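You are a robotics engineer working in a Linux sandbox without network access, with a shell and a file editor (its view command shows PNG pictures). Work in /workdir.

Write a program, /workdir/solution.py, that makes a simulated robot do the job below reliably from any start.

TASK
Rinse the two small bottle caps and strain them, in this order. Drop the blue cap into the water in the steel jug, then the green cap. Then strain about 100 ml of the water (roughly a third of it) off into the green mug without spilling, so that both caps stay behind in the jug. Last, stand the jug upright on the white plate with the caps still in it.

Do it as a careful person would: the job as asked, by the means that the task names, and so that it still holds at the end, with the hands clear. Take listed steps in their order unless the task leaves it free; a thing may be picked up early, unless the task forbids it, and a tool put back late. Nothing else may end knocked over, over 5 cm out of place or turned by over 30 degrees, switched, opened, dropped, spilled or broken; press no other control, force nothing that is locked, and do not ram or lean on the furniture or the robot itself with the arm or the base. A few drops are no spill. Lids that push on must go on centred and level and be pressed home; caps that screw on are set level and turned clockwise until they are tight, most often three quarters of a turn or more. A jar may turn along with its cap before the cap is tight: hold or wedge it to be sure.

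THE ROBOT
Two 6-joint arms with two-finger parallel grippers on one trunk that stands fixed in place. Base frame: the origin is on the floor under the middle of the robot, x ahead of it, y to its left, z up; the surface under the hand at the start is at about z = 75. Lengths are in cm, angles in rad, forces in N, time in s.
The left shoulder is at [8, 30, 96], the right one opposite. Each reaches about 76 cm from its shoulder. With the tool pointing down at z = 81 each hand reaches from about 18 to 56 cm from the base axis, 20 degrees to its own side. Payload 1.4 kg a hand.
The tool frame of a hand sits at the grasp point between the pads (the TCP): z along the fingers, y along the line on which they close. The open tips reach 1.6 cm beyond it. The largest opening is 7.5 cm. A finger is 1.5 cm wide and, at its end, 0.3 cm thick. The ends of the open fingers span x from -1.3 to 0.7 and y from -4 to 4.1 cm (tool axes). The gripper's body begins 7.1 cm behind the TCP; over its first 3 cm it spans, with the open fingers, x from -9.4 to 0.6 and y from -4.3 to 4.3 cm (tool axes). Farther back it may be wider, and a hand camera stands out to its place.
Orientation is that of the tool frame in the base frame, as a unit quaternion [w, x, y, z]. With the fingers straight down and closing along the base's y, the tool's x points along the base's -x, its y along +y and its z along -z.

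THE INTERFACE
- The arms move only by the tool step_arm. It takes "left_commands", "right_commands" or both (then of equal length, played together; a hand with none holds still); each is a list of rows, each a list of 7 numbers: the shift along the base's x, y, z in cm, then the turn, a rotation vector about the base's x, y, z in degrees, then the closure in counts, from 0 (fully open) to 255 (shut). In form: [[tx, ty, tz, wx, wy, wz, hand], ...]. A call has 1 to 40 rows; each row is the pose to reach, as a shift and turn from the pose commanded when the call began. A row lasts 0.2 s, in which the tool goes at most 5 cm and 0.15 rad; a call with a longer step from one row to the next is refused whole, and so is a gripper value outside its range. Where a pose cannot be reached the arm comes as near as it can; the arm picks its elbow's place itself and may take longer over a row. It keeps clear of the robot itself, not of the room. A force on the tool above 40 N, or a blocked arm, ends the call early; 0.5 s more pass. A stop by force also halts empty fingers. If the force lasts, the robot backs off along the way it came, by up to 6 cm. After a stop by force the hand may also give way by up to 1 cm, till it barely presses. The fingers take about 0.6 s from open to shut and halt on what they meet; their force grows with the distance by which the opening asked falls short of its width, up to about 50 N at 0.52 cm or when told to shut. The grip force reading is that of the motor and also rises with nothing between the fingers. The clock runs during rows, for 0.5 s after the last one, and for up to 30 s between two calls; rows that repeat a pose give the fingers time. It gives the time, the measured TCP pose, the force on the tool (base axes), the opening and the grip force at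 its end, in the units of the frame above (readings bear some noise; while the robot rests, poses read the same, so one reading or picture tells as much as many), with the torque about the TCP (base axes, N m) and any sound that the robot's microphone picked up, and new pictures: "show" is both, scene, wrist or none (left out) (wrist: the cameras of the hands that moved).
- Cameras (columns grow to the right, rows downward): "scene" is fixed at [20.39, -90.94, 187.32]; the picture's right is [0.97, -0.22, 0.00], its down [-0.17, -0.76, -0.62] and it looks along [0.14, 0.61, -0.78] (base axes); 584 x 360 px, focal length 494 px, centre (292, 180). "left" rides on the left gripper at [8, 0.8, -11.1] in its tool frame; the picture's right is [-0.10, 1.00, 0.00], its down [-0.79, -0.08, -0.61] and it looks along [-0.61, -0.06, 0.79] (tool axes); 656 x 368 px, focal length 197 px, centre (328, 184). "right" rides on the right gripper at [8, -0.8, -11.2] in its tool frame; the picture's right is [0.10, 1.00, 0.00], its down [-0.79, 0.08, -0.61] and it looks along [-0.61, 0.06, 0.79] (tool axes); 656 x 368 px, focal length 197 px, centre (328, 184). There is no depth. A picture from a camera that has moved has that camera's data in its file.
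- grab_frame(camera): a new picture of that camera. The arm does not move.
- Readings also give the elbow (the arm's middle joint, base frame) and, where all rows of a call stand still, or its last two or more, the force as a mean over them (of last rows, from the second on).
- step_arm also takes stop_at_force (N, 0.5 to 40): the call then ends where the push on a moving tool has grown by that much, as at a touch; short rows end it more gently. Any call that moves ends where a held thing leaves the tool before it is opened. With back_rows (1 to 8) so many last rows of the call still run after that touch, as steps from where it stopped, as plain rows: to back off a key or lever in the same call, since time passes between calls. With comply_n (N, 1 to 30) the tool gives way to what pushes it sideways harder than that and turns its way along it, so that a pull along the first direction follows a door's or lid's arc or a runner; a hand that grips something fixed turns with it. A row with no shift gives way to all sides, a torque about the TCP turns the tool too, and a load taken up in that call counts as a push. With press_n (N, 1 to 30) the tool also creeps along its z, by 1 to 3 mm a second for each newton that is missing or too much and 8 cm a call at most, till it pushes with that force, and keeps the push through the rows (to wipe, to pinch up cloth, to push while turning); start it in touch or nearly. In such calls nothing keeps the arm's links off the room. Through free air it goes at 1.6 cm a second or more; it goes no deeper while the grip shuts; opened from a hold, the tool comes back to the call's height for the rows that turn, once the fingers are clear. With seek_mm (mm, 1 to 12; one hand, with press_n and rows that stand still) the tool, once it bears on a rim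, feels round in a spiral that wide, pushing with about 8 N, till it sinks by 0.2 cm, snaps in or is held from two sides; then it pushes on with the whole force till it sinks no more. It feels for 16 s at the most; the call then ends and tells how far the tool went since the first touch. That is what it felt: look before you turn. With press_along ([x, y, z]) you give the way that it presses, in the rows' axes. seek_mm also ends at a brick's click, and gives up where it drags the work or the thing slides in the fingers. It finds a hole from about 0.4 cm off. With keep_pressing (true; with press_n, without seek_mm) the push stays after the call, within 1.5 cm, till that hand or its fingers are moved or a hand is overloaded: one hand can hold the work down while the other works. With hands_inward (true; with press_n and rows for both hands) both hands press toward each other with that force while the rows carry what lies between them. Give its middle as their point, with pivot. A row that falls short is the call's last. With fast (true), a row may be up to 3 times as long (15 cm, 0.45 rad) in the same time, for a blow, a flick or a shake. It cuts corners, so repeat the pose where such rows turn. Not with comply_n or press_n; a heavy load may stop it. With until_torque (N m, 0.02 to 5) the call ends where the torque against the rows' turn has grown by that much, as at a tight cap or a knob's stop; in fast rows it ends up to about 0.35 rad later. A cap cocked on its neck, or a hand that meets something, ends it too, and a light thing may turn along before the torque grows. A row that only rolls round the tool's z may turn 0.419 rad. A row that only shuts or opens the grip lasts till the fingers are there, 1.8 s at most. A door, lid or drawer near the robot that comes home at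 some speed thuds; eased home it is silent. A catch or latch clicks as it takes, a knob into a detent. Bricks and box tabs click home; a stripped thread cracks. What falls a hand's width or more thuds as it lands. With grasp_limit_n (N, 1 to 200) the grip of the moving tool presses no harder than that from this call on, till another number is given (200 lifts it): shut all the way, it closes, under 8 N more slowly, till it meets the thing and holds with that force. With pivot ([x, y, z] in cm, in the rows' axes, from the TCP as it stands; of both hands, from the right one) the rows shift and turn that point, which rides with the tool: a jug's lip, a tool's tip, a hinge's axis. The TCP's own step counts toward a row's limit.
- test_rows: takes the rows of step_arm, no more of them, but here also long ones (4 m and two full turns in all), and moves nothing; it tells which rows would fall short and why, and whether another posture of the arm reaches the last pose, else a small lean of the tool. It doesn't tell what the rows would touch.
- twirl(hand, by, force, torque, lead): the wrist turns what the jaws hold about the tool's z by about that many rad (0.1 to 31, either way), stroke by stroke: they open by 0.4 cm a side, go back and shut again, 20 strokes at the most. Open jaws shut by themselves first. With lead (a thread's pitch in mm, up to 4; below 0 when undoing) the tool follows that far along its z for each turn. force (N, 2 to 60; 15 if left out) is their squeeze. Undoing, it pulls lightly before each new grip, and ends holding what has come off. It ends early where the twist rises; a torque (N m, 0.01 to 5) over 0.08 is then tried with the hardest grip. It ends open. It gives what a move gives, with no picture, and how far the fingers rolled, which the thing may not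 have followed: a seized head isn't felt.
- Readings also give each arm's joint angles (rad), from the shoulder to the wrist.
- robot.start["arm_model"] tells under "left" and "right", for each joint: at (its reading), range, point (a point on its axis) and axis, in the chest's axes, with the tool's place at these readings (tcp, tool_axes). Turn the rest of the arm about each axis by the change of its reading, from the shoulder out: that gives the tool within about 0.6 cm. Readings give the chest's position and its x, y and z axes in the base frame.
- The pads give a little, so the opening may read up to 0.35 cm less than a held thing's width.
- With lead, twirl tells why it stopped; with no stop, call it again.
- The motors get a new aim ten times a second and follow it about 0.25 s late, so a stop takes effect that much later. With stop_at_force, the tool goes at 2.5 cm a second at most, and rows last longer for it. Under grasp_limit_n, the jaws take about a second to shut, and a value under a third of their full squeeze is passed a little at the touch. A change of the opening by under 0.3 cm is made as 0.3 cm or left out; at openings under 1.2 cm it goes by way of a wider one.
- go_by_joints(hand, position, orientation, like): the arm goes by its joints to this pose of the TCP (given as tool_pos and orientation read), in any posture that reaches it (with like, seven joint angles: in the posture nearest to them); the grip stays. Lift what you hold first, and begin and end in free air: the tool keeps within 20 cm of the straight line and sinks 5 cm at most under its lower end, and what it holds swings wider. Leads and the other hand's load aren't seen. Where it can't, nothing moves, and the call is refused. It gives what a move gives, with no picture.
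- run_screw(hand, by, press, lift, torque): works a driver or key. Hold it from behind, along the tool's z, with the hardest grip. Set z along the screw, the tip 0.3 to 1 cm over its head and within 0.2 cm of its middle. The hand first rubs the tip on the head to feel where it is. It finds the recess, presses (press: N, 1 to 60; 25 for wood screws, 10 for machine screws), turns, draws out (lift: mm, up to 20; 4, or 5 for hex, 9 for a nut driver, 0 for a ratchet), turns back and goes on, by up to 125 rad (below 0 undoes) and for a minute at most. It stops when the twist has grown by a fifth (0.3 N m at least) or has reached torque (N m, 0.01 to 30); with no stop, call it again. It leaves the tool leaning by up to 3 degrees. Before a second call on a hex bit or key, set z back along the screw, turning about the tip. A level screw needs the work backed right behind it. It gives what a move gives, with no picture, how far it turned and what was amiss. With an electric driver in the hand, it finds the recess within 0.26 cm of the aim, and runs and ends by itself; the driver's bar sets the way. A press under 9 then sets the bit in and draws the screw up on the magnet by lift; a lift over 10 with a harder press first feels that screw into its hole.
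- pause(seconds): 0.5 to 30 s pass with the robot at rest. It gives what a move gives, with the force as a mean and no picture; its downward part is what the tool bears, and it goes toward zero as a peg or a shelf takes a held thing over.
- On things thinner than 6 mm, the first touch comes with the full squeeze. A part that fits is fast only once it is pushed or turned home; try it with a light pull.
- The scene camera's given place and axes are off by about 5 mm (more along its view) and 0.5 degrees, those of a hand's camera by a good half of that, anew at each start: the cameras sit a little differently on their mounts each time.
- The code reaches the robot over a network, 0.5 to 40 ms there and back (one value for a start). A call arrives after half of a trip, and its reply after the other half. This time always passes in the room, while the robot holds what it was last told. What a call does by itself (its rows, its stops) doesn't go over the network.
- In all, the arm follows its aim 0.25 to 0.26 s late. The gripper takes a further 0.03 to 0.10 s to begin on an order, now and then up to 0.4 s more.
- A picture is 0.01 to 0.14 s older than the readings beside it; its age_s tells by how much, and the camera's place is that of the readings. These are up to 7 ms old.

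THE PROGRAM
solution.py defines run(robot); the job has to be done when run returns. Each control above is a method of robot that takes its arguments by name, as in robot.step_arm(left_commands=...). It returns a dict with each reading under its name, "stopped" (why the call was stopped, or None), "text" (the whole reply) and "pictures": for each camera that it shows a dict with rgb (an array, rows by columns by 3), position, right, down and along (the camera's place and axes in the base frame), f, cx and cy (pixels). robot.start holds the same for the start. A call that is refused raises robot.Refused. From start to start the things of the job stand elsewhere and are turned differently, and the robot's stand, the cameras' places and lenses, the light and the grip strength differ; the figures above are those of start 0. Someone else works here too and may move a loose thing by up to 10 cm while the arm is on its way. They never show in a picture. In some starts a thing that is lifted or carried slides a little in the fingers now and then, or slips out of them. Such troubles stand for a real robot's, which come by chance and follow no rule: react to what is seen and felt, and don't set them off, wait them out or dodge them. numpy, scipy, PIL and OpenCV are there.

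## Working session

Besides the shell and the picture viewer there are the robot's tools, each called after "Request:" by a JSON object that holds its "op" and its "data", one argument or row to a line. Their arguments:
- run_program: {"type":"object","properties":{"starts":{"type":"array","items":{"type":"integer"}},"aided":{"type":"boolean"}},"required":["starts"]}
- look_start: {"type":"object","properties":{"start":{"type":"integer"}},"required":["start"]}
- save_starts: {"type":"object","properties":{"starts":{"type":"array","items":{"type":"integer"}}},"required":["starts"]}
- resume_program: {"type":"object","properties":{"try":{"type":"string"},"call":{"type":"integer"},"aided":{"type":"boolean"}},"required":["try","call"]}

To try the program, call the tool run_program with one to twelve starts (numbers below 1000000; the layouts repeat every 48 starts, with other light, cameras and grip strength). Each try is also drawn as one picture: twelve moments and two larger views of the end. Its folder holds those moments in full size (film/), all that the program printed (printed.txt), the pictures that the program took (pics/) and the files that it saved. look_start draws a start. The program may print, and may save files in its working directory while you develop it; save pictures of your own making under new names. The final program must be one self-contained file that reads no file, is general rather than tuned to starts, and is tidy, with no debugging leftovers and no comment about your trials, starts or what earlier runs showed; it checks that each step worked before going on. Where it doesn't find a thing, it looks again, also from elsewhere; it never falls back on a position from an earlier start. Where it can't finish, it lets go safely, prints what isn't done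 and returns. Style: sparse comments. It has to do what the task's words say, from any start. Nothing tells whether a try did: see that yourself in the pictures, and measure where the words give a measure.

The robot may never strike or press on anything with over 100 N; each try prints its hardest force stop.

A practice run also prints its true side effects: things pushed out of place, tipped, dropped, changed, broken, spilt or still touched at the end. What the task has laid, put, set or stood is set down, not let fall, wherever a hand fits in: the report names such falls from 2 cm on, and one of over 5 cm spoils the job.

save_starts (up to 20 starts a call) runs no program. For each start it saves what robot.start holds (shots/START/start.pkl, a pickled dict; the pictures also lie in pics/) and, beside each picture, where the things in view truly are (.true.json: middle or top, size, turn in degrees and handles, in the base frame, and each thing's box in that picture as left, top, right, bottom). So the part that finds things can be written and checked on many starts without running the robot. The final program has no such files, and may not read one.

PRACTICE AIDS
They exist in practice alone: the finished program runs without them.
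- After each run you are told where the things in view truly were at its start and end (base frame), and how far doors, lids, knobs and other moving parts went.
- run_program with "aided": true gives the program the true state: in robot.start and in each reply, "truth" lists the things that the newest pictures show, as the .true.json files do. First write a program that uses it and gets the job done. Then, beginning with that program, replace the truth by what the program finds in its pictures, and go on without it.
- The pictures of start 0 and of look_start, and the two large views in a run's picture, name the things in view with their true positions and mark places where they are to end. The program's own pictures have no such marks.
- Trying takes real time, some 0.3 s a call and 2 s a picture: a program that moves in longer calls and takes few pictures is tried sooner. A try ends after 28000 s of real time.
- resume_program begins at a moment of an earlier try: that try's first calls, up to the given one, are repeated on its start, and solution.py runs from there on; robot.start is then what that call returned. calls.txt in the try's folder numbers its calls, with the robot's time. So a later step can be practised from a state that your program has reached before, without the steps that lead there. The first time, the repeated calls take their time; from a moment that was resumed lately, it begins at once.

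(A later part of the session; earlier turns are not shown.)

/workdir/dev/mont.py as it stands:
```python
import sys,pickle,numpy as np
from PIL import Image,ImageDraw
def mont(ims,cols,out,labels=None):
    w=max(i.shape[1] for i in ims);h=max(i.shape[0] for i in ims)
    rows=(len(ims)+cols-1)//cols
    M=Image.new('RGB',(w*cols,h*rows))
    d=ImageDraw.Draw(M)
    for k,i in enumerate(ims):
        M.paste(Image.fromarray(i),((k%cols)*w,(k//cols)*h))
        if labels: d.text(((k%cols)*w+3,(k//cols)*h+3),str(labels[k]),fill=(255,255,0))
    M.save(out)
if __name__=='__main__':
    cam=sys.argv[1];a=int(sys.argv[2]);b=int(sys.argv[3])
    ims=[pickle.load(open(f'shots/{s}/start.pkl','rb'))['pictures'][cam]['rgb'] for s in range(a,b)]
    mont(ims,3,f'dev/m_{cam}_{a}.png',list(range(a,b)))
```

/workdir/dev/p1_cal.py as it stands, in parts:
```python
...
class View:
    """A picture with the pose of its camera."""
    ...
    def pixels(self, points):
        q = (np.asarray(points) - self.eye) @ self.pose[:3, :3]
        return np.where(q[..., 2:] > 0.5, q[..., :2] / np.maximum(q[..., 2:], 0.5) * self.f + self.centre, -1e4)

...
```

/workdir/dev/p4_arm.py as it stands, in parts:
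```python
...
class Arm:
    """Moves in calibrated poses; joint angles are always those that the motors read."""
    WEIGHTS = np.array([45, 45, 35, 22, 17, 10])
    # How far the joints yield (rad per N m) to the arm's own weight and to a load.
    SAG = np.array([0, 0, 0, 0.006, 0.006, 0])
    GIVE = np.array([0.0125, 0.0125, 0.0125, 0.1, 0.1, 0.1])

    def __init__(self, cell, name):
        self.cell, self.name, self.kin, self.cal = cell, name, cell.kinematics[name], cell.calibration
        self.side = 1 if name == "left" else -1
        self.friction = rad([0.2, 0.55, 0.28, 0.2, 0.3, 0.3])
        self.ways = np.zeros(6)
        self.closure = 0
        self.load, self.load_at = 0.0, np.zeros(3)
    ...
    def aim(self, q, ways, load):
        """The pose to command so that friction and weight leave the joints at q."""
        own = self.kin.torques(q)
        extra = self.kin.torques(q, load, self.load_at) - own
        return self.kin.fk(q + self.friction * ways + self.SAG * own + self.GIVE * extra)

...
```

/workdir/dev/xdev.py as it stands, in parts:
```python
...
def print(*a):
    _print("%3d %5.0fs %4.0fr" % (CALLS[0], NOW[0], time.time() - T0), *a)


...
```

```bash
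cd /workdir; cat runs/011_start6/printed.txt | head -90
```

```text
 43   119s   11r    find [0] mug 0.38 [ 49.3  -14.72] [-0.67  0.03 -0.04]
 46   132s   23r    find [1] jug 0.76 [43.39  5.17] [-0.76  0.23 -0.25]
 46   132s   23r    level [1] 6.20 plain 0.49 -> 283 ml
 46   132s   23r ---- left rim lean 20 at -101
 51   143s   36r    find [2] jug 0.79 [43.53  5.16] [-0.62  0.22 -1.25]
 53   146s   40r    shut left 0.57 52.9
 54   148s   43r    off left [-0.21  0.48 -0.89] 1.6 deg load 0.46
 55   150s   47r    off left [-1.85  1.02 -2.41] 6.0 deg load 0.46
 56   152s   50r    off left [-0.63  0.36 -0.81] 2.8 deg load 0.46
 59   153s   53r lifted true [42.3, 3.7, 84.4] yaw -155.0 tilt 7 (call 59) | believed [41.62  4.51 83.97] yaw -153 tilt 0.6 0.57
 60   156s   57r    off left [-0.29 -0.95  0.67] 4.3 deg load 0.46
 62   157s   60r carried true [46.3, 10.0, 84.5] yaw -111.0 tilt 7 (call 62) | believed [45.33 10.61 84.02] yaw -109 tilt 0.7 0.57
 66   163s   70r    off left [ 1.05 -0.45  0.47] 2.8 deg load 0.00
 68   167s   84r    off left [ 0.75 -0.25  1.23] 2.0 deg load 0.00
 70   168s   88r down true [48.3, 8.6, 80.5] yaw -109.0 tilt 0 (call 70) | believed [45.37 10.26 80.5 ] yaw -110 tilt 0.0 None
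 72   170s   94r    find [7] jug 0.81 [48.19 10.58] [-0.71  0.23 -0.54]
 72   170s   94r    level [7] 6.10 plain 0.50 -> 279 ml
 72   170s   94r ---- right rim lean 35 at -101
 76   188s  122r    off right [ 0.18 -0.13 -0.66] 0.7 deg load 0.00
 78   189s  125r    find [8] jug 0.82 [48.17 10.5 ] [-0.73  0.15 -0.88]
 79   191s  127r    off right [0.03 0.1  1.13] 1.1 deg load 0.00
 81   193s  138r    shut right 0.61 52.8
 82   196s  155r    off right [-0.36 -0.08 -1.07] 1.4 deg load 0.46
 83   198s  158r    off right [-2.06 -1.94 -3.27] 8.1 deg load 0.46
 84   199s  161r    off right [-0.62 -0.72 -2.06] 4.0 deg load 0.46
 85   201s  164r    off right [-0.49 -0.46 -2.02] 2.9 deg load 0.46
 86   202s  166r    off right [-0.11 -0.08 -0.61] 0.9 deg load 0.46
 88   202s  168r lifted true [47.8, 8.2, 83.6] yaw -117.0 tilt 5 (call 88) | believed [47.41  8.72 83.39] yaw -110 tilt 0.8 0.61
 89   204s  172r    off right [0.45 1.55 1.95] 6.5 deg load 0.46
 90   206s  174r    off right [-0.18 -0.24 -0.11] 2.0 deg load 0.46
 93   208s  177r carried true [48.6, 2.7, 84.2] yaw -157.0 tilt 5 (call 93) | believed [48.43  2.91 83.91] yaw -150 tilt 0.3 0.61
 95   210s  181r    off right [0.17 0.08 1.03] 1.0 deg load 0.46
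 98   215s  187r    off right [1.22 0.96 1.24] 3.5 deg load 0.00
100   219s  194r    off right [0.6  0.42 2.31] 3.0 deg load 0.00
102   220s  198r down true [50.4, 3.6, 80.5] yaw -154.0 tilt 0 (call 102) | believed [48.4   3.08 80.5 ] yaw -150 tilt 0.0 None
105   236s  221r    find [13] jug 0.75 [51.44  4.45] [-0.63  0.04 -1.09]
105   236s  221r    level [13] 5.60 plain 0.52 -> 258 ml
105   236s  221r ---- right handle lean 75 at 0
114   259s  255r    shut right 1.41 52.6
115   262s  258r    off right [-0.51 -0.37 -1.51] 3.2 deg load 0.44
116   264s  261r    off right [-1.4  -1.33 -3.92] 7.8 deg load 0.44
117   266s  263r    off right [-1.01 -1.01 -3.4 ] 7.0 deg load 0.44
118   268s  265r    off right [ 0.29 -0.16 -1.34] 2.7 deg load 0.44
119   269s  267r    off right [-0.24 -0.16 -1.27] 2.1 deg load 0.44
121   269s  268r lifted true [49.1, 2.8, 82.0] yaw -155.0 tilt 18 (call 121) | believed [49.45  3.45 82.59] yaw -155 tilt 2.1 1.41
122   271s  271r    off right [1.55 0.9  1.41] 10.7 deg load 0.44
123   273s  273r    off right [-0.6  -0.28 -0.45] 2.0 deg load 0.44
126   275s  276r carried true [53.5, 9.9, 83.2] yaw -180.0 tilt 17 (call 126) | believed [54.1   9.9  83.88] yaw 180 tilt 0.3 1.41
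127   276s  278r    off right [ 0.14 -0.06  1.2 ] 1.0 deg load 0.44
128   278s  279r    off right [0.3  0.07 1.03] 2.1 deg load 0.44
129   279s  280r    off right [0.25 0.17 0.92] 1.8 deg load 0.44
130   280s  282r    off right [0.18 0.23 0.94] 2.3 deg load 0.44
131   282s  285r    off right [0.13 0.24 1.58] 2.4 deg load 0.44
132   284s  287r    off right [0.65 0.62 1.98] 3.9 deg load 0.00
134   288s  298r    off right [0.76 0.25 1.09] 3.3 deg load 0.00
136   290s  301r down true [54.4, 11.7, 80.5] yaw 169.0 tilt 0 (call 136) | believed [54.15 10.   80.5 ] yaw 180 tilt 0.0 None
140   305s  326r    find [19] jug 0.79 [55.52 11.41] [-0.7   0.06 -0.41]
140   305s  326r    level [19] 5.50 plain 0.45 -> 254 ml
140   305s  326r ---- left handle lean 55 at 0
148   322s  351r    shut left 1.49 53.4
149   325s  355r    off left [-0.61  0.25 -1.11] 2.0 deg load 0.43
150   327s  357r    off left [-2.45  1.05 -3.11] 7.5 deg load 0.43
151   329s  360r    off left [-2.27  1.09 -2.96] 7.4 deg load 0.43
152   330s  362r    off left [ 0.1  -0.05 -0.8 ] 1.2 deg load 0.43
153   332s  364r    off left [ 0.07 -0.01 -0.71] 1.0 deg load 0.43
155   332s  365r lifted true [54.8, 11.4, 82.0] yaw 168.0 tilt 18 (call 155) | believed [53.78 11.75 83.22] yaw 169 tilt 1.0 1.47
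156   334s  369r    off left [0.91 0.51 0.82] 5.6 deg load 0.43
157   335s  371r    off left [0.49 0.13 0.87] 3.3 deg load 0.43
158   336s  373r    off left [ 0.29 -0.09  0.88] 1.9 deg load 0.43
159   338s  374r    off left [0.32 0.04 0.79] 1.8 deg load 0.43
160   338s  375r carried true [47.6, 6.0, 82.7] yaw 175.0 tilt 30 (call 160) | believed [46.46  6.29 84.9 ] yaw 176 tilt 1.5 1.47
161   340s  377r    off left [ 1.19 -0.85  2.87] 5.4 deg load 0.43
162   341s  383r    off left [-0.63 -0.44 -0.69] 2.5 deg load 0.43
163   342s  384r    off left [-0.53 -0.37 -0.62] 2.4 deg load 0.43
164   344s  386r    off left [-0.45 -0.04 -0.59] 1.7 deg load 0.43
166   347s  391r    off left [ 1.15 -0.22  0.59] 3.1 deg load 0.00
168   351s  396r    off left [ 0.75 -0.15  1.22] 3.0 deg load 0.00
170   352s  399r down true [47.8, 5.8, 80.5] yaw 176.0 tilt 0 (call 170) | believed [46.16  6.16 80.5 ] yaw 175 tilt 0.0 None
172   358s  409r    find [25] jug 0.78 [48.95  5.91] [-0.69  0.24  0.29]
172   358s  410r    level [25] 5.95 plain 0.41 -> 273 ml
Traceback (most recent call last):
  File "solution.py", line 1762, in run
    go(cell)
    ~~^^^^^^
  File "solution.py", line 1784, in go
    g = best(arm, grips)
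```

View /workdir/runs/011_start6/film.png

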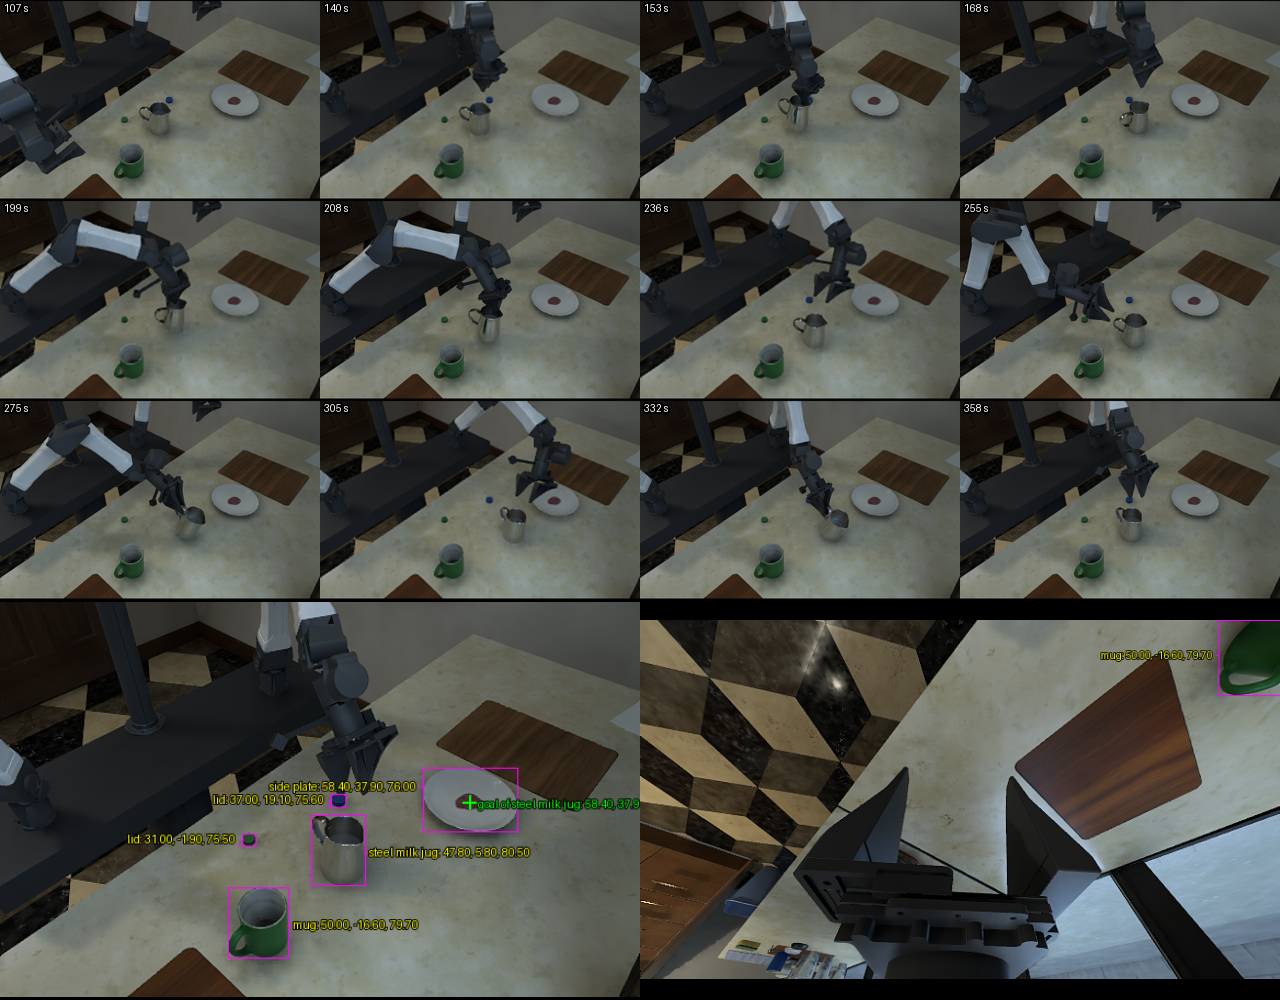

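```bash
cd /workdir; python3 - <<'E'
import sys;sys.path.insert(0,'dev')
from lib import *
LOG,M=pickle.load(open('runs/011_start6/log.pkl','rb'))
np.set_printoptions(precision=1,suppress=True,linewidth=200,formatter={'float':lambda x:'%6.2f'%x})
for m in M:
    if m['cmd'] is None: continue
    print(m['call'],m['arm'][0],'%.2f'%m['load'],'e',np.degrees(m['cmd']-m['q']),'tl',m['all']-m['own'],'w',np.round(m['ways']).astype(int),m['force'])
E
```

```text
42 r 0.00 e [ -0.26   2.51  -0.18  -1.09  -1.96   0.21] tl [  0.00   0.00   0.00   0.00   0.00   0.00] w [ 1  1  1 -1 -1  1] [0.5, -0.5, 1.4]
44 r 0.00 e [ -0.03   0.91  -0.55   0.60  -0.33   0.34] tl [  0.00   0.00   0.00   0.00   0.00   0.00] w [-1 -1 -1  1  1 -1] [3.2, -2.5, 0.2]
45 l 0.00 e [ -0.01   1.62  -1.42  -0.37  -0.77   0.71] tl [  0.00   0.00   0.00   0.00   0.00   0.00] w [ 1  1 -1 -1 -1  1] [-3.6, 0.6, 0.6]
47 l 0.00 e [ -0.06   1.62  -1.42  -0.37  -0.77   0.82] tl [  0.00   0.00   0.00   0.00   0.00   0.00] w [ 1  1 -1 -1 -1  1] [-5.9, -0.4, 0.4]
48 l 0.00 e [ -0.34  -0.04   0.19  -1.33  -0.33  -0.49] tl [  0.00   0.00   0.00   0.00   0.00   0.00] w [ 1 -1  1 -1  1 -1] [3.0, -1.3, 0.8]
49 l 0.00 e [ -0.32   1.60  -0.10  -1.01  -0.48  -0.17] tl [  0.00   0.00   0.00   0.00   0.00   0.00] w [ 1  1  1 -1  1  0] [0.1, 0.7, 1.1]
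50 l 0.00 e [ -0.30   1.28  -0.66  -0.88  -0.84   0.11] tl [  0.00   0.00   0.00   0.00   0.00   0.00] w [ 1  1 -1  1  0  1] [-4.0, 4.0, -0.6]
52 l 0.00 e [ -0.35   1.38   0.00  -1.09  -0.89   0.25] tl [  0.00   0.00   0.00   0.00   0.00   0.00] w [ 1  1  1 -1 -1  1] [-0.3, -0.2, 0.5]
53 l 0.00 e [ -0.24   1.38  -0.11  -1.61  -1.80   0.59] tl [  0.00   0.00   0.00   0.00   0.00   0.00] w [ 1  1  1 -1 -1  1] [1.4, 0.2, 2.1]
54 l 0.46 e [ -0.32   1.24  -0.48   1.03  -2.07   0.44] tl [  0.00   2.00   1.37   0.31   0.10  -0.07] w [ 1 -1 -1  1 -1  1] [-1.9, 2.9, 0.0]
55 l 0.46 e [ -0.50  -1.03  -2.02  -1.09  -1.67   0.21] tl [  0.00   1.90   1.27   0.19   0.12  -0.04] w [ 0 -1 -1  1 -1  1] [-1.1, 1.5, -6.2]
56 l 0.46 e [ -0.69  -1.67  -1.80  -2.17  -1.20   0.03] tl [  0.00   1.97   1.37   0.27   0.12  -0.06] w [-1 -1 -1 -1  1 -1] [-0.3, 0.0, -8.1]
57 l 0.46 e [ -0.60  -1.70  -0.78  -2.63  -1.04   0.51] tl [  0.00   2.01   1.43   0.32   0.12  -0.07] w [-1 -1  1 -1  1  1] [5.2, -3.7, -5.2]
60 l 0.46 e [ -0.70  -0.37  -1.51  -2.38   0.40   0.27] tl [  0.00   1.98   1.38   0.26  -0.10  -0.07] w [-1  1 -1  1  1  1] [-4.4, 1.7, -5.2]
61 l 0.46 e [ -0.49  -1.18  -0.52  -3.05  -0.37  -0.05] tl [  0.00   1.96   1.37   0.26  -0.02  -0.06] w [-1  0  1 -1 -1 -1] [1.8, -1.3, -3.2]
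63 l 0.46 e [ -0.38  -0.71   0.02  -3.47  -0.54  -0.14] tl [  0.00   1.96   1.35   0.27  -0.02  -0.06] w [ 0  1  1 -1 -1 -1] [-1.5, 1.6, -2.4]
64 l 0.46 e [ -0.39  -0.67  -0.65  -3.27  -0.68  -0.33] tl [  0.00   1.97   1.35   0.27  -0.02  -0.06] w [ 1  1  0 -1 -1 -1] [-2.2, 2.5, -3.7]
65 l 0.46 e [ -0.36  -0.35  -0.42  -2.98  -0.49   0.13] tl [  0.00   1.97   1.35   0.28  -0.01  -0.07] w [ 0  1  1 -1 -1 -1] [0.2, 0.2, -3.3]
66 l 0.00 e [ -0.21  -1.10  -1.52  -3.22   0.08   0.58] tl [  0.00   0.00   0.00   0.00   0.00   0.00] w [ 1  1 -1  1  1  1] [-2.7, 1.1, -5.4]
67 l 0.00 e [ -0.21  -0.18  -1.41  -0.81   0.08   0.47] tl [  0.00   0.00   0.00   0.00   0.00   0.00] w [ 1  1 -1  1  1  1] [-0.3, 0.3, -2.6]
68 l 0.00 e [ -0.21  -0.32   0.08  -1.08  -0.09   0.03] tl [  0.00   0.00   0.00   0.00   0.00   0.00] w [ 0 -1 -1  1  1  0] [3.5, -2.6, -1.0]
69 l 0.00 e [ -0.32  -0.32   0.88  -1.65  -0.09  -0.08] tl [  0.00   0.00   0.00   0.00   0.00   0.00] w [ 0 -1 -1  1  1  0] [2.3, -1.5, -0.3]
71 l 0.00 e [ -0.66   0.02   0.68  -1.63  -1.05  -0.32] tl [  0.00   0.00   0.00   0.00   0.00   0.00] w [-1 -1  1 -1 -1 -1] [4.1, -2.3, 1.7]
73 l 0.00 e [  0.02   0.05   0.13   0.05  -1.26   0.09] tl [  0.00   0.00   0.00   0.00   0.00   0.00] w [-1 -1  1  1 -1 -1] [3.5, 2.6, 2.7]
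74 r 0.00 e [  0.14   1.09  -0.32   0.20  -0.50   0.45] tl [  0.00   0.00   0.00   0.00   0.00   0.00] w [-1 -1 -1  1  1 -1] [-1.6, 2.0, -1.7]
75 r 0.00 e [ -0.31   5.49  -8.75   4.83  -0.97  -0.35] tl [  0.00   0.00   0.00   0.00   0.00   0.00] w [ 1  1 -1 -1 -1 -1] [-5.8, -5.6, -2.5]
76 r 0.00 e [ -0.11   2.53  -4.86   3.28  -0.32  -0.16] tl [  0.00   0.00   0.00   0.00   0.00   0.00] w [ 1  0  1 -1  1 -1] [7.1, 7.8, 1.9]
77 r 0.00 e [ -0.07   1.75  -4.58   3.01  -0.29   0.05] tl [  0.00   0.00   0.00   0.00   0.00   0.00] w [ 1 -1  1 -1  1  0] [-1.2, -1.5, -1.1]
79 r 0.00 e [ -0.09   3.74  -4.26   2.89  -0.22   0.32] tl [  0.00   0.00   0.00   0.00   0.00   0.00] w [ 1  1  1 -1  1  1] [0.1, 0.8, 3.3]
80 r 0.00 e [ -0.12   3.94  -5.08   3.34  -0.43   0.18] tl [  0.00   0.00   0.00   0.00   0.00   0.00] w [ 1  1 -1  1  1  1] [-3.5, -4.9, 0.8]
81 r 0.00 e [ -0.01   3.94  -5.08   3.51   0.08  -0.16] tl [  0.00   0.00   0.00   0.00   0.00   0.00] w [ 1  1 -1  1  1  1] [-2.8, -2.6, 1.9]
82 r 0.46 e [ -0.04   4.04  -4.19   7.02  -0.07  -0.43] tl [  0.00   2.59   1.65   0.54  -0.09   0.09] w [ 1 -1 -1  1  1 -1] [-0.1, 0.1, 1.5]
83 r 0.46 e [ -0.11   2.40  -5.82   2.35   0.45  -0.32] tl [  0.00   2.45   1.51   0.38  -0.09   0.07] w [ 0 -1 -1  1  1 -1] [-6.0, -5.4, -4.6]
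84 r 0.46 e [ -0.10   0.99  -5.42   0.36   0.35  -0.22] tl [  0.00   2.55   1.61   0.48  -0.10   0.09] w [ 0 -1 -1 -1  1  0] [-1.4, -1.2, -5.2]
85 r 0.46 e [ -0.13  -0.50  -5.11  -0.13   0.10  -0.39] tl [  0.00   2.57   1.63   0.50  -0.09   0.09] w [ 0 -1  1 -1  0 -1] [-1.7, -2.3, -5.8]
86 r 0.46 e [ -0.11  -0.37  -5.98   0.23   0.54  -0.59] tl [  0.00   2.60   1.68   0.55  -0.09   0.09] w [ 0 -1  1 -1  1 -1] [0.8, 2.3, -4.9]
89 r 0.46 e [ -0.40   1.58  -5.73   1.04   1.16   0.01] tl [  0.00   2.50   1.51   0.38  -0.32   0.12] w [-1  1 -1  1  1  1] [-12.0, -13.4, -8.6]
90 r 0.46 e [ -0.58  -1.04  -2.64  -1.02  -0.22  -0.15] tl [  0.00   2.43   1.49   0.35  -0.26   0.09] w [-1 -1  1 -1 -1  1] [4.6, 4.4, -3.4]
91 r 0.46 e [ -0.76  -1.03  -3.07  -0.81  -0.56  -0.81] tl [  0.00   2.44   1.51   0.37  -0.24   0.08] w [-1 -1  1 -1 -1 -1] [4.4, 5.1, -4.5]
92 r 0.46 e [ -0.54  -0.69  -4.12  -0.45  -0.29  -0.57] tl [  0.00   2.45   1.52   0.38  -0.23   0.08] w [-1 -1 -1  0 -1 -1] [-5.3, -3.7, -7.2]
94 r 0.46 e [ -0.28  -0.01  -3.47  -0.46   0.42   0.02] tl [  0.00   2.43   1.50   0.38  -0.24   0.09] w [ 1  1  1 -1  1  1] [4.5, 4.1, -4.4]
95 r 0.46 e [ -0.24   1.27  -4.27  -0.01   0.32   0.02] tl [  0.00   2.46   1.53   0.40  -0.23   0.08] w [ 1  1 -1  1  1  1] [-4.0, -3.7, -3.6]
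96 r 0.46 e [ -0.33   1.05  -3.77  -0.28  -0.06  -0.09] tl [  0.00   2.44   1.50   0.38  -0.24   0.08] w [1 1 1 0 0 1] [0.9, 1.4, -3.0]
97 r 0.46 e [ -0.39   1.14  -3.46  -0.68  -0.29  -0.46] tl [  0.00   2.45   1.50   0.38  -0.24   0.08] w [ 0  1  1 -1 -1 -1] [3.6, 2.7, -1.7]
98 r 0.00 e [ -0.48   0.10  -4.32  -0.90   0.25  -0.52] tl [  0.00   0.00   0.00   0.00   0.00   0.00] w [ 0  1 -1 -1 -1 -1] [-3.3, -3.6, -6.8]
99 r 0.00 e [ -0.36   1.13  -4.21   1.62  -0.84  -0.24] tl [  0.00   0.00   0.00   0.00   0.00   0.00] w [ 0  1 -1 -1 -1 -1] [2.7, 3.3, -2.2]
100 r 0.00 e [ -0.37   6.34 -10.73   6.26  -1.17   0.27] tl [  0.00   0.00   0.00   0.00   0.00   0.00] w [ 0  1 -1  1  0  0] [-1.8, -1.9, -0.5]
101 r 0.00 e [ -0.26   5.82 -10.22   6.08  -1.29   0.27] tl [  0.00   0.00   0.00   0.00   0.00   0.00] w [ 0  1 -1  1  0  0] [1.5, 1.7, 0.7]
103 r 0.00 e [  0.13   0.35   1.17   0.23  -0.72   0.32] tl [  0.00   0.00   0.00   0.00   0.00   0.00] w [-1 -1  1  1 -1 -1] [2.5, -3.1, 0.8]
104 l 0.00 e [  0.27   1.39  -0.16  -1.48  -0.54   1.26] tl [  0.00   0.00   0.00   0.00   0.00   0.00] w [ 1  1  1 -1 -1  1] [-0.8, 0.7, 0.6]
106 l 0.00 e [  0.29   0.13  -0.50  -0.24  -0.24   0.62] tl [  0.00   0.00   0.00   0.00   0.00   0.00] w [-1 -1 -1  1  1 -1] [2.8, 1.8, 0.0]
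107 r 0.00 e [  0.13   0.46   1.00   0.12  -0.77   0.32] tl [  0.00   0.00   0.00   0.00   0.00   0.00] w [-1 -1  1  1 -1 -1] [1.9, -2.6, 0.7]
108 r 0.00 e [ -0.28   1.66  -0.59   0.44  -1.26   0.62] tl [  0.00   0.00   0.00   0.00   0.00   0.00] w [ 1  1  1 -1  1 -1] [-0.7, -1.7, 2.2]
109 r 0.00 e [ -0.07   1.59  -0.57   0.65  -1.02   0.75] tl [  0.00   0.00   0.00   0.00   0.00   0.00] w [ 1  1  1 -1  1 -1] [-0.1, -1.2, 2.2]
110 r 0.00 e [ -0.19   1.48  -1.18   1.55  -1.09   0.99] tl [  0.00   0.00   0.00   0.00   0.00   0.00] w [ 1  1  1 -1 -1  1] [-0.1, 0.5, 3.3]
112 r 0.00 e [ -0.57   1.49  -1.94   2.07  -1.12   0.36] tl [  0.00   0.00   0.00   0.00   0.00   0.00] w [-1  1 -1  0 -1 -1] [-0.3, -0.5, 0.7]
113 r 0.00 e [ -0.72   1.31  -1.71   2.37  -1.24   0.49] tl [  0.00   0.00   0.00   0.00   0.00   0.00] w [-1  1  0  1 -1 -1] [-2.1, -0.8, 1.9]
114 r 0.00 e [ -0.49   1.31  -1.71   2.37  -0.96   0.43] tl [  0.00   0.00   0.00   0.00   0.00   0.00] w [-1  1  0  1 -1 -1] [-1.2, -0.7, 2.0]
115 r 0.44 e [ -0.48   1.53  -0.03   7.02  -0.72   0.23] tl [  0.00   2.35   1.65   1.16  -0.08   0.01] w [ 0 -1  1  1  0  0] [1.1, 1.4, 1.7]
116 r 0.44 e [ -0.43  -0.17  -1.21   2.10  -0.09   0.02] tl [  0.00   2.28   1.65   1.10  -0.10   0.01] w [-1 -1  0  1  1 -1] [3.4, 4.1, 0.0]
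117 r 0.44 e [ -0.42  -0.79  -2.82  -2.65   0.25   0.43] tl [  0.00   2.31   1.67   1.11  -0.10   0.02] w [ 0 -1 -1 -1  1 -1] [-0.6, -0.3, -4.9]
118 r 0.44 e [ -0.31  -0.95  -2.78  -4.34  -0.28   0.88] tl [  0.00   2.38   1.75   1.16  -0.08   0.01] w [ 0 -1 -1 -1  1  1] [-1.9, -2.2, -5.2]
119 r 0.44 e [ -0.45  -1.82  -2.20  -5.15  -0.91   1.04] tl [  0.00   2.36   1.75   1.17  -0.07   0.01] w [ 0 -1  1 -1 -1  1] [3.5, 1.9, -9.7]
122 r 0.44 e [ -0.12  -0.94  -2.97  -1.45   0.48   1.86] tl [  0.00   2.67   1.76   0.90  -0.11   0.03] w [ 1  1 -1  1  1  1] [-3.6, -5.7, -1.8]
123 r 0.44 e [ -0.16  -2.69  -2.18  -1.80   0.51   2.46] tl [  0.00   2.56   1.70   0.81  -0.30   0.00] w [-1 -1  1  1 -1  1] [3.6, 5.1, -8.0]
124 r 0.44 e [ -0.55  -2.36  -2.56  -3.00   0.10   1.84] tl [  0.00   2.58   1.72   0.83  -0.29   0.00] w [-1 -1  1 -1 -1 -1] [0.0, -0.4, -7.2]
125 r 0.44 e [ -0.53  -2.00  -2.70  -3.37   0.06   1.51] tl [  0.00   2.60   1.74   0.85  -0.28  -0.00] w [-1 -1  1 -1 -1 -1] [-0.2, -0.3, -5.9]
127 r 0.44 e [ -0.40  -0.43  -1.60  -4.31  -0.04   1.22] tl [  0.00   2.61   1.72   0.86  -0.26  -0.01] w [ 0  1  1 -1 -1 -1] [1.2, 0.5, -2.0]
128 r 0.44 e [ -0.24   0.30  -2.42  -2.97  -0.35   1.16] tl [  0.00   2.62   1.72   0.87  -0.25  -0.01] w [ 1  1 -1 -1 -1 -1] [-3.8, -3.6, -0.5]
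129 r 0.44 e [ -0.19   0.43  -2.10  -0.90  -0.55   1.79] tl [  0.00   2.62   1.72   0.87  -0.25  -0.01] w [ 1  1 -1  1 -1 -1] [-2.8, -3.5, 0.6]
130 r 0.44 e [ -0.21   0.76  -1.97   0.61  -0.92   2.01] tl [  0.00   2.62   1.72   0.87  -0.25  -0.01] w [ 1  1 -1  1 -1  1] [-2.2, -3.5, 0.4]
131 r 0.44 e [ -0.43   1.70  -1.67   1.64  -1.99   1.67] tl [  0.00   2.61   1.71   0.86  -0.25  -0.01] w [ 1  1 -1  1 -1 -1] [-2.4, -4.1, 3.0]
132 r 0.00 e [ -0.49   0.92  -2.68  -1.14  -1.63   2.11] tl [  0.00   0.00   0.00   0.00   0.00   0.00] w [-1  1 -1  1 -1 -1] [-5.0, -4.7, 0.3]
133 r 0.00 e [ -0.61   0.92  -2.51   0.69  -1.23   2.00] tl [  0.00   0.00   0.00   0.00   0.00   0.00] w [-1  1 -1  1 -1 -1] [-3.8, -3.6, 0.7]
134 r 0.00 e [ -0.27  -0.30  -1.44   2.72  -1.50   2.15] tl [  0.00   0.00   0.00   0.00   0.00   0.00] w [ 0 -1 -1  1  0  0] [0.5, -0.6, -1.6]
135 r 0.00 e [ -0.27  -0.30  -1.32   2.43  -1.50   2.03] tl [  0.00   0.00   0.00   0.00   0.00   0.00] w [ 0 -1 -1  1  0  0] [-0.7, -2.3, -2.1]
137 r 0.00 e [  0.03   0.76  -0.33   0.38  -0.69   0.07] tl [  0.00   0.00   0.00   0.00   0.00   0.00] w [-1 -1 -1  1 -1 -1] [1.3, -1.9, -0.1]
138 r 0.00 e [ -0.07   0.99  -0.24   0.50  -0.71  -0.11] tl [  0.00   0.00   0.00   0.00   0.00   0.00] w [-1 -1 -1  1 -1 -1] [-0.1, 1.4, -1.7]
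139 l 0.00 e [ -0.03   1.37  -0.60  -1.13  -0.83   1.07] tl [  0.00   0.00   0.00   0.00   0.00   0.00] w [ 1  1 -1 -1 -1  1] [-7.9, -1.5, 0.3]
141 l 0.00 e [ -0.03   1.20  -0.31  -1.13  -0.83   1.07] tl [  0.00   0.00   0.00   0.00   0.00   0.00] w [ 1  1 -1 -1 -1  1] [-4.1, -0.4, -0.3]
142 l 0.00 e [ -0.35   0.59  -0.77  -0.59  -1.25  -0.18] tl [  0.00   0.00   0.00   0.00   0.00   0.00] w [ 1 -1  1 -1 -1 -1] [2.3, -1.4, -0.6]
143 l 0.00 e [ -0.26   1.61  -0.24  -1.19  -0.73  -0.12] tl [  0.00   0.00   0.00   0.00   0.00   0.00] w [ 1  1  1 -1  1 -1] [-0.7, 1.0, 2.4]
144 l 0.00 e [ -0.28   1.67  -0.62  -0.70  -0.74   0.19] tl [  0.00   0.00   0.00   0.00   0.00   0.00] w [ 1  1  1 -1  0  0] [0.2, -0.3, 2.3]
146 l 0.00 e [ -0.69   1.59  -1.35  -0.53  -1.16  -0.08] tl [  0.00   0.00   0.00   0.00   0.00   0.00] w [-1  1 -1 -1 -1 -1] [-2.5, -0.8, 1.8]
147 l 0.00 e [ -0.75   1.51  -1.40  -0.17  -1.35  -0.03] tl [  0.00   0.00   0.00   0.00   0.00   0.00] w [-1  1 -1 -1 -1 -1] [-2.2, 0.3, 2.3]
148 l 0.00 e [ -0.75   1.40  -1.17  -0.28  -1.46  -0.03] tl [  0.00   0.00   0.00   0.00   0.00   0.00] w [-1  1 -1 -1 -1 -1] [-2.1, 0.7, 2.0]
149 l 0.43 e [ -0.61   1.23  -0.06   5.51  -1.36   0.02] tl [  0.00   2.17   1.60   1.00  -0.07  -0.01] w [-1 -1 -1  1 -1 -1] [2.5, -1.7, 0.3]
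150 l 0.43 e [ -0.46  -0.14  -1.16   0.51  -0.30  -0.29] tl [  0.00   2.09   1.58   0.92  -0.08  -0.00] w [ 0 -1 -1  1  1  0] [3.3, 0.2, -5.3]
151 l 0.43 e [ -0.49  -0.46  -2.53  -4.58  -0.43  -0.15] tl [  0.00   2.09   1.59   0.92  -0.09  -0.00] w [ 1 -1 -1 -1  1 -1] [-3.5, 0.9, -2.8]
152 l 0.43 e [ -0.42  -0.05  -2.56  -5.32  -0.33   0.34] tl [  0.00   2.21   1.70   1.01  -0.08  -0.01] w [ 0 -1 -1 -1  0  1] [-1.1, 1.1, -1.9]
153 l 0.43 e [ -0.52  -1.24  -1.50  -5.48  -0.95   0.09] tl [  0.00   2.20   1.71   1.01  -0.07  -0.01] w [ 0 -1  1 -1 -1 -1] [4.7, -2.0, -6.6]
156 l 0.43 e [ -0.52  -1.43  -1.34  -5.05   1.05   0.43] tl [  0.00   2.00   1.60   0.91  -0.26  -0.00] w [ 1 -1  1  1  1  1] [2.8, -1.6, -7.3]
157 l 0.43 e [ -0.36  -0.92  -1.56  -3.47  -0.62   0.43] tl [  0.00   1.98   1.59   0.88  -0.28  -0.01] w [ 1  0 -1  1 -1  1] [1.4, 1.4, -6.2]
158 l 0.43 e [ -0.82  -0.45  -0.56  -2.62  -2.10   0.01] tl [  0.00   1.98   1.60   0.89  -0.27  -0.01] w [-1  1  1  1 -1 -1] [2.0, -3.7, -2.4]
159 l 0.43 e [ -0.83   0.12  -0.46  -1.94  -3.13  -0.13] tl [  0.00   1.98   1.60   0.89  -0.26  -0.01] w [-1  1  1  1 -1 -1] [0.2, -1.6, -0.9]
161 l 0.43 e [ -0.79   2.55   0.06   0.36  -3.73   0.13] tl [  0.00   2.03   1.59   0.95  -0.23  -0.01] w [ 0  1  1 -1 -1 -1] [-1.8, -0.5, 5.9]
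162 l 0.43 e [ -0.90   1.43  -0.29   0.89  -1.46   0.03] tl [  0.00   1.97   1.47   0.88  -0.24  -0.01] w [ 0  1  1  1 -1  0] [0.4, -0.4, 3.9]
163 l 0.43 e [ -1.04   0.55  -0.81  -0.21   1.10  -0.77] tl [  0.00   1.97   1.47   0.88  -0.25  -0.01] w [-1 -1 -1  1  1 -1] [-1.4, 0.0, -1.7]
164 l 0.43 e [ -1.13   0.39  -0.80  -1.66   2.00  -1.05] tl [  0.00   1.96   1.46   0.87  -0.26  -0.01] w [-1 -1 -1 -1  1 -1] [-0.7, -1.2, -2.0]
165 l 0.43 e [ -1.20   1.55  -0.55  -1.84   1.71  -1.06] tl [  0.00   1.97   1.45   0.88  -0.26  -0.01] w [-1  1  1 -1  1 -1] [0.0, -1.9, 0.6]
166 l 0.00 e [ -1.02   0.35  -1.87  -5.07   0.83  -0.31] tl [  0.00   0.00   0.00   0.00   0.00   0.00] w [-1  1  0 -1 -1  0] [-3.5, 1.9, -1.1]
167 l 0.00 e [ -1.02   0.35  -0.84  -2.55  -0.88  -0.31] tl [  0.00   0.00   0.00   0.00   0.00   0.00] w [-1  1  0 -1 -1  0] [-1.0, 0.1, -0.3]
168 l 0.00 e [ -0.85   0.33  -0.82  -0.24  -1.38  -0.02] tl [  0.00   0.00   0.00   0.00   0.00   0.00] w [ 0 -1 -1  1  0  0] [0.3, -0.1, -2.5]
169 l 0.00 e [ -0.85   0.33  -0.82  -0.24  -1.38  -0.02] tl [  0.00   0.00   0.00   0.00   0.00   0.00] w [ 0 -1 -1  1  0  0] [-0.3, 0.7, -3.0]
171 l 0.00 e [ -0.51   1.15  -0.23  -1.40  -0.66   0.10] tl [  0.00   0.00   0.00   0.00   0.00   0.00] w [-1  1 -1  1 -1  1] [-4.5, 1.2, -1.1]
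```

```bash
cd /workdir; sed -i 's/self.SAG \* own + self.GIVE \* extra/self.SAG * own - self.GIVE * extra/; s/GIVE = np.array(\[0.0125, 0.0125, 0.0125,/GIVE = np.array([0.014, 0.014, 0.014,/' dev/p4_arm.py
cat >> dev/lib.py <<'E'
def load(run,start=None):
    d=sorted(glob.glob(f'{_d}/../runs/{int(run):03d}_start{"*" if start is None else start}'))[0]
    return pickle.load(open(d+'/log.pkl','rb'))[0]
def view(e):
    v=View.__new__(View);v.rgb=cv2.imdecode(e['jpg'],1).astype(np.float32);v.pose,v.f,v.centre=e['pose'],e['f'],e['centre']
    v.free=np.unpackbits(e['free'])[:v.rgb.shape[0]*v.rgb.shape[1]].reshape(v.rgb.shape[:2]);v.cache={};return v
def crop(v,p,half=60,s=4,g=1.6,marks=()):
    u=v.pixels(p);im=cv2.getRectSubPix(v.rgb,(2*half,2*half),tuple(map(float,u)))
    im=np.clip(cv2.resize(im,None,fx=s,fy=s,interpolation=cv2.INTER_CUBIC)*g,0,255).astype(np.uint8)
    for P,c in marks:
        for x in (v.pixels(P)-u+half)*s-0.5: cv2.circle(im,tuple(int(a) for a in np.clip(x,-9,9999)),1,c,-1)
    return im
E
cat > dev/v.py <<'E'
import sys;sys.path.insert(0,'dev')
from lib import *
L=load(*sys.argv[1].split(':'))
sel=eval(sys.argv[2]) if len(sys.argv)>2 else range(len(L))
mont([np.clip(view(L[i]).rgb*1.3,0,255).astype(np.uint8) for i in sel],int(sys.argv[3]) if len(sys.argv)>3 else 3,'dev/v.png',[f"{i} {L[i]['tag']} call {L[i]['calls']}" for i in sel])
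E
python3 - <<'E'
import sys;sys.path.insert(0,'dev')
from lib import *
L=load(11);print([(i,e['tag'],e['calls']) for i,e in enumerate(L)])
ims=[];lab=[]
for i,h in((3,'left'),(9,'right'),(15,'right'),(21,'left')):
    ims.append(crop(view(L[i]),L[i]['tools'][h][:3,3],120,2,1.8));lab.append(i)
for i,h in((4,'left'),(10,'right'),(16,'right'),(17,'right'),(22,'left'),(23,'left')):
    ims.append(crop(view(L[i]),L[i]['tools'][h][:3,3],48,5,1.8));lab.append(i)
O=pickle.load(open(glob.glob('runs/010_*')[0]+'/log.pkl','rb'))
for i in(10,31):
    e=O[i];v=View.__new__(View);v.rgb=e['rgb'].astype(np.float32);v.pose,v.f,v.centre=e['pose'],e['f'],e['centre']
    ims.append(crop(v,e['tools']['right'][:3,3],80,3,2.2));lab.append('old%d'%i)
mont(ims,4,'dev/v.png',lab)
E
```

```text
[(0, 'right', 43), (1, 'left', 46), (2, 'left', 51), (3, 'left', 58), (4, 'scene', 59), (5, 'scene', 62), (6, 'scene', 70), (7, 'left', 72), (8, 'right', 78), (9, 'right', 87), (10, 'scene', 88), (11, 'scene', 93), (12, 'scene', 102), (13, 'left', 105), (14, 'scene', 111), (15, 'right', 120), (16, 'scene', 121), (17, 'scene', 126), (18, 'scene', 136), (19, 'left', 140), (20, 'scene', 145), (21, 'left', 154), (22, 'scene', 155), (23, 'scene', 160), (24, 'scene', 170), (25, 'left', 172)]
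```

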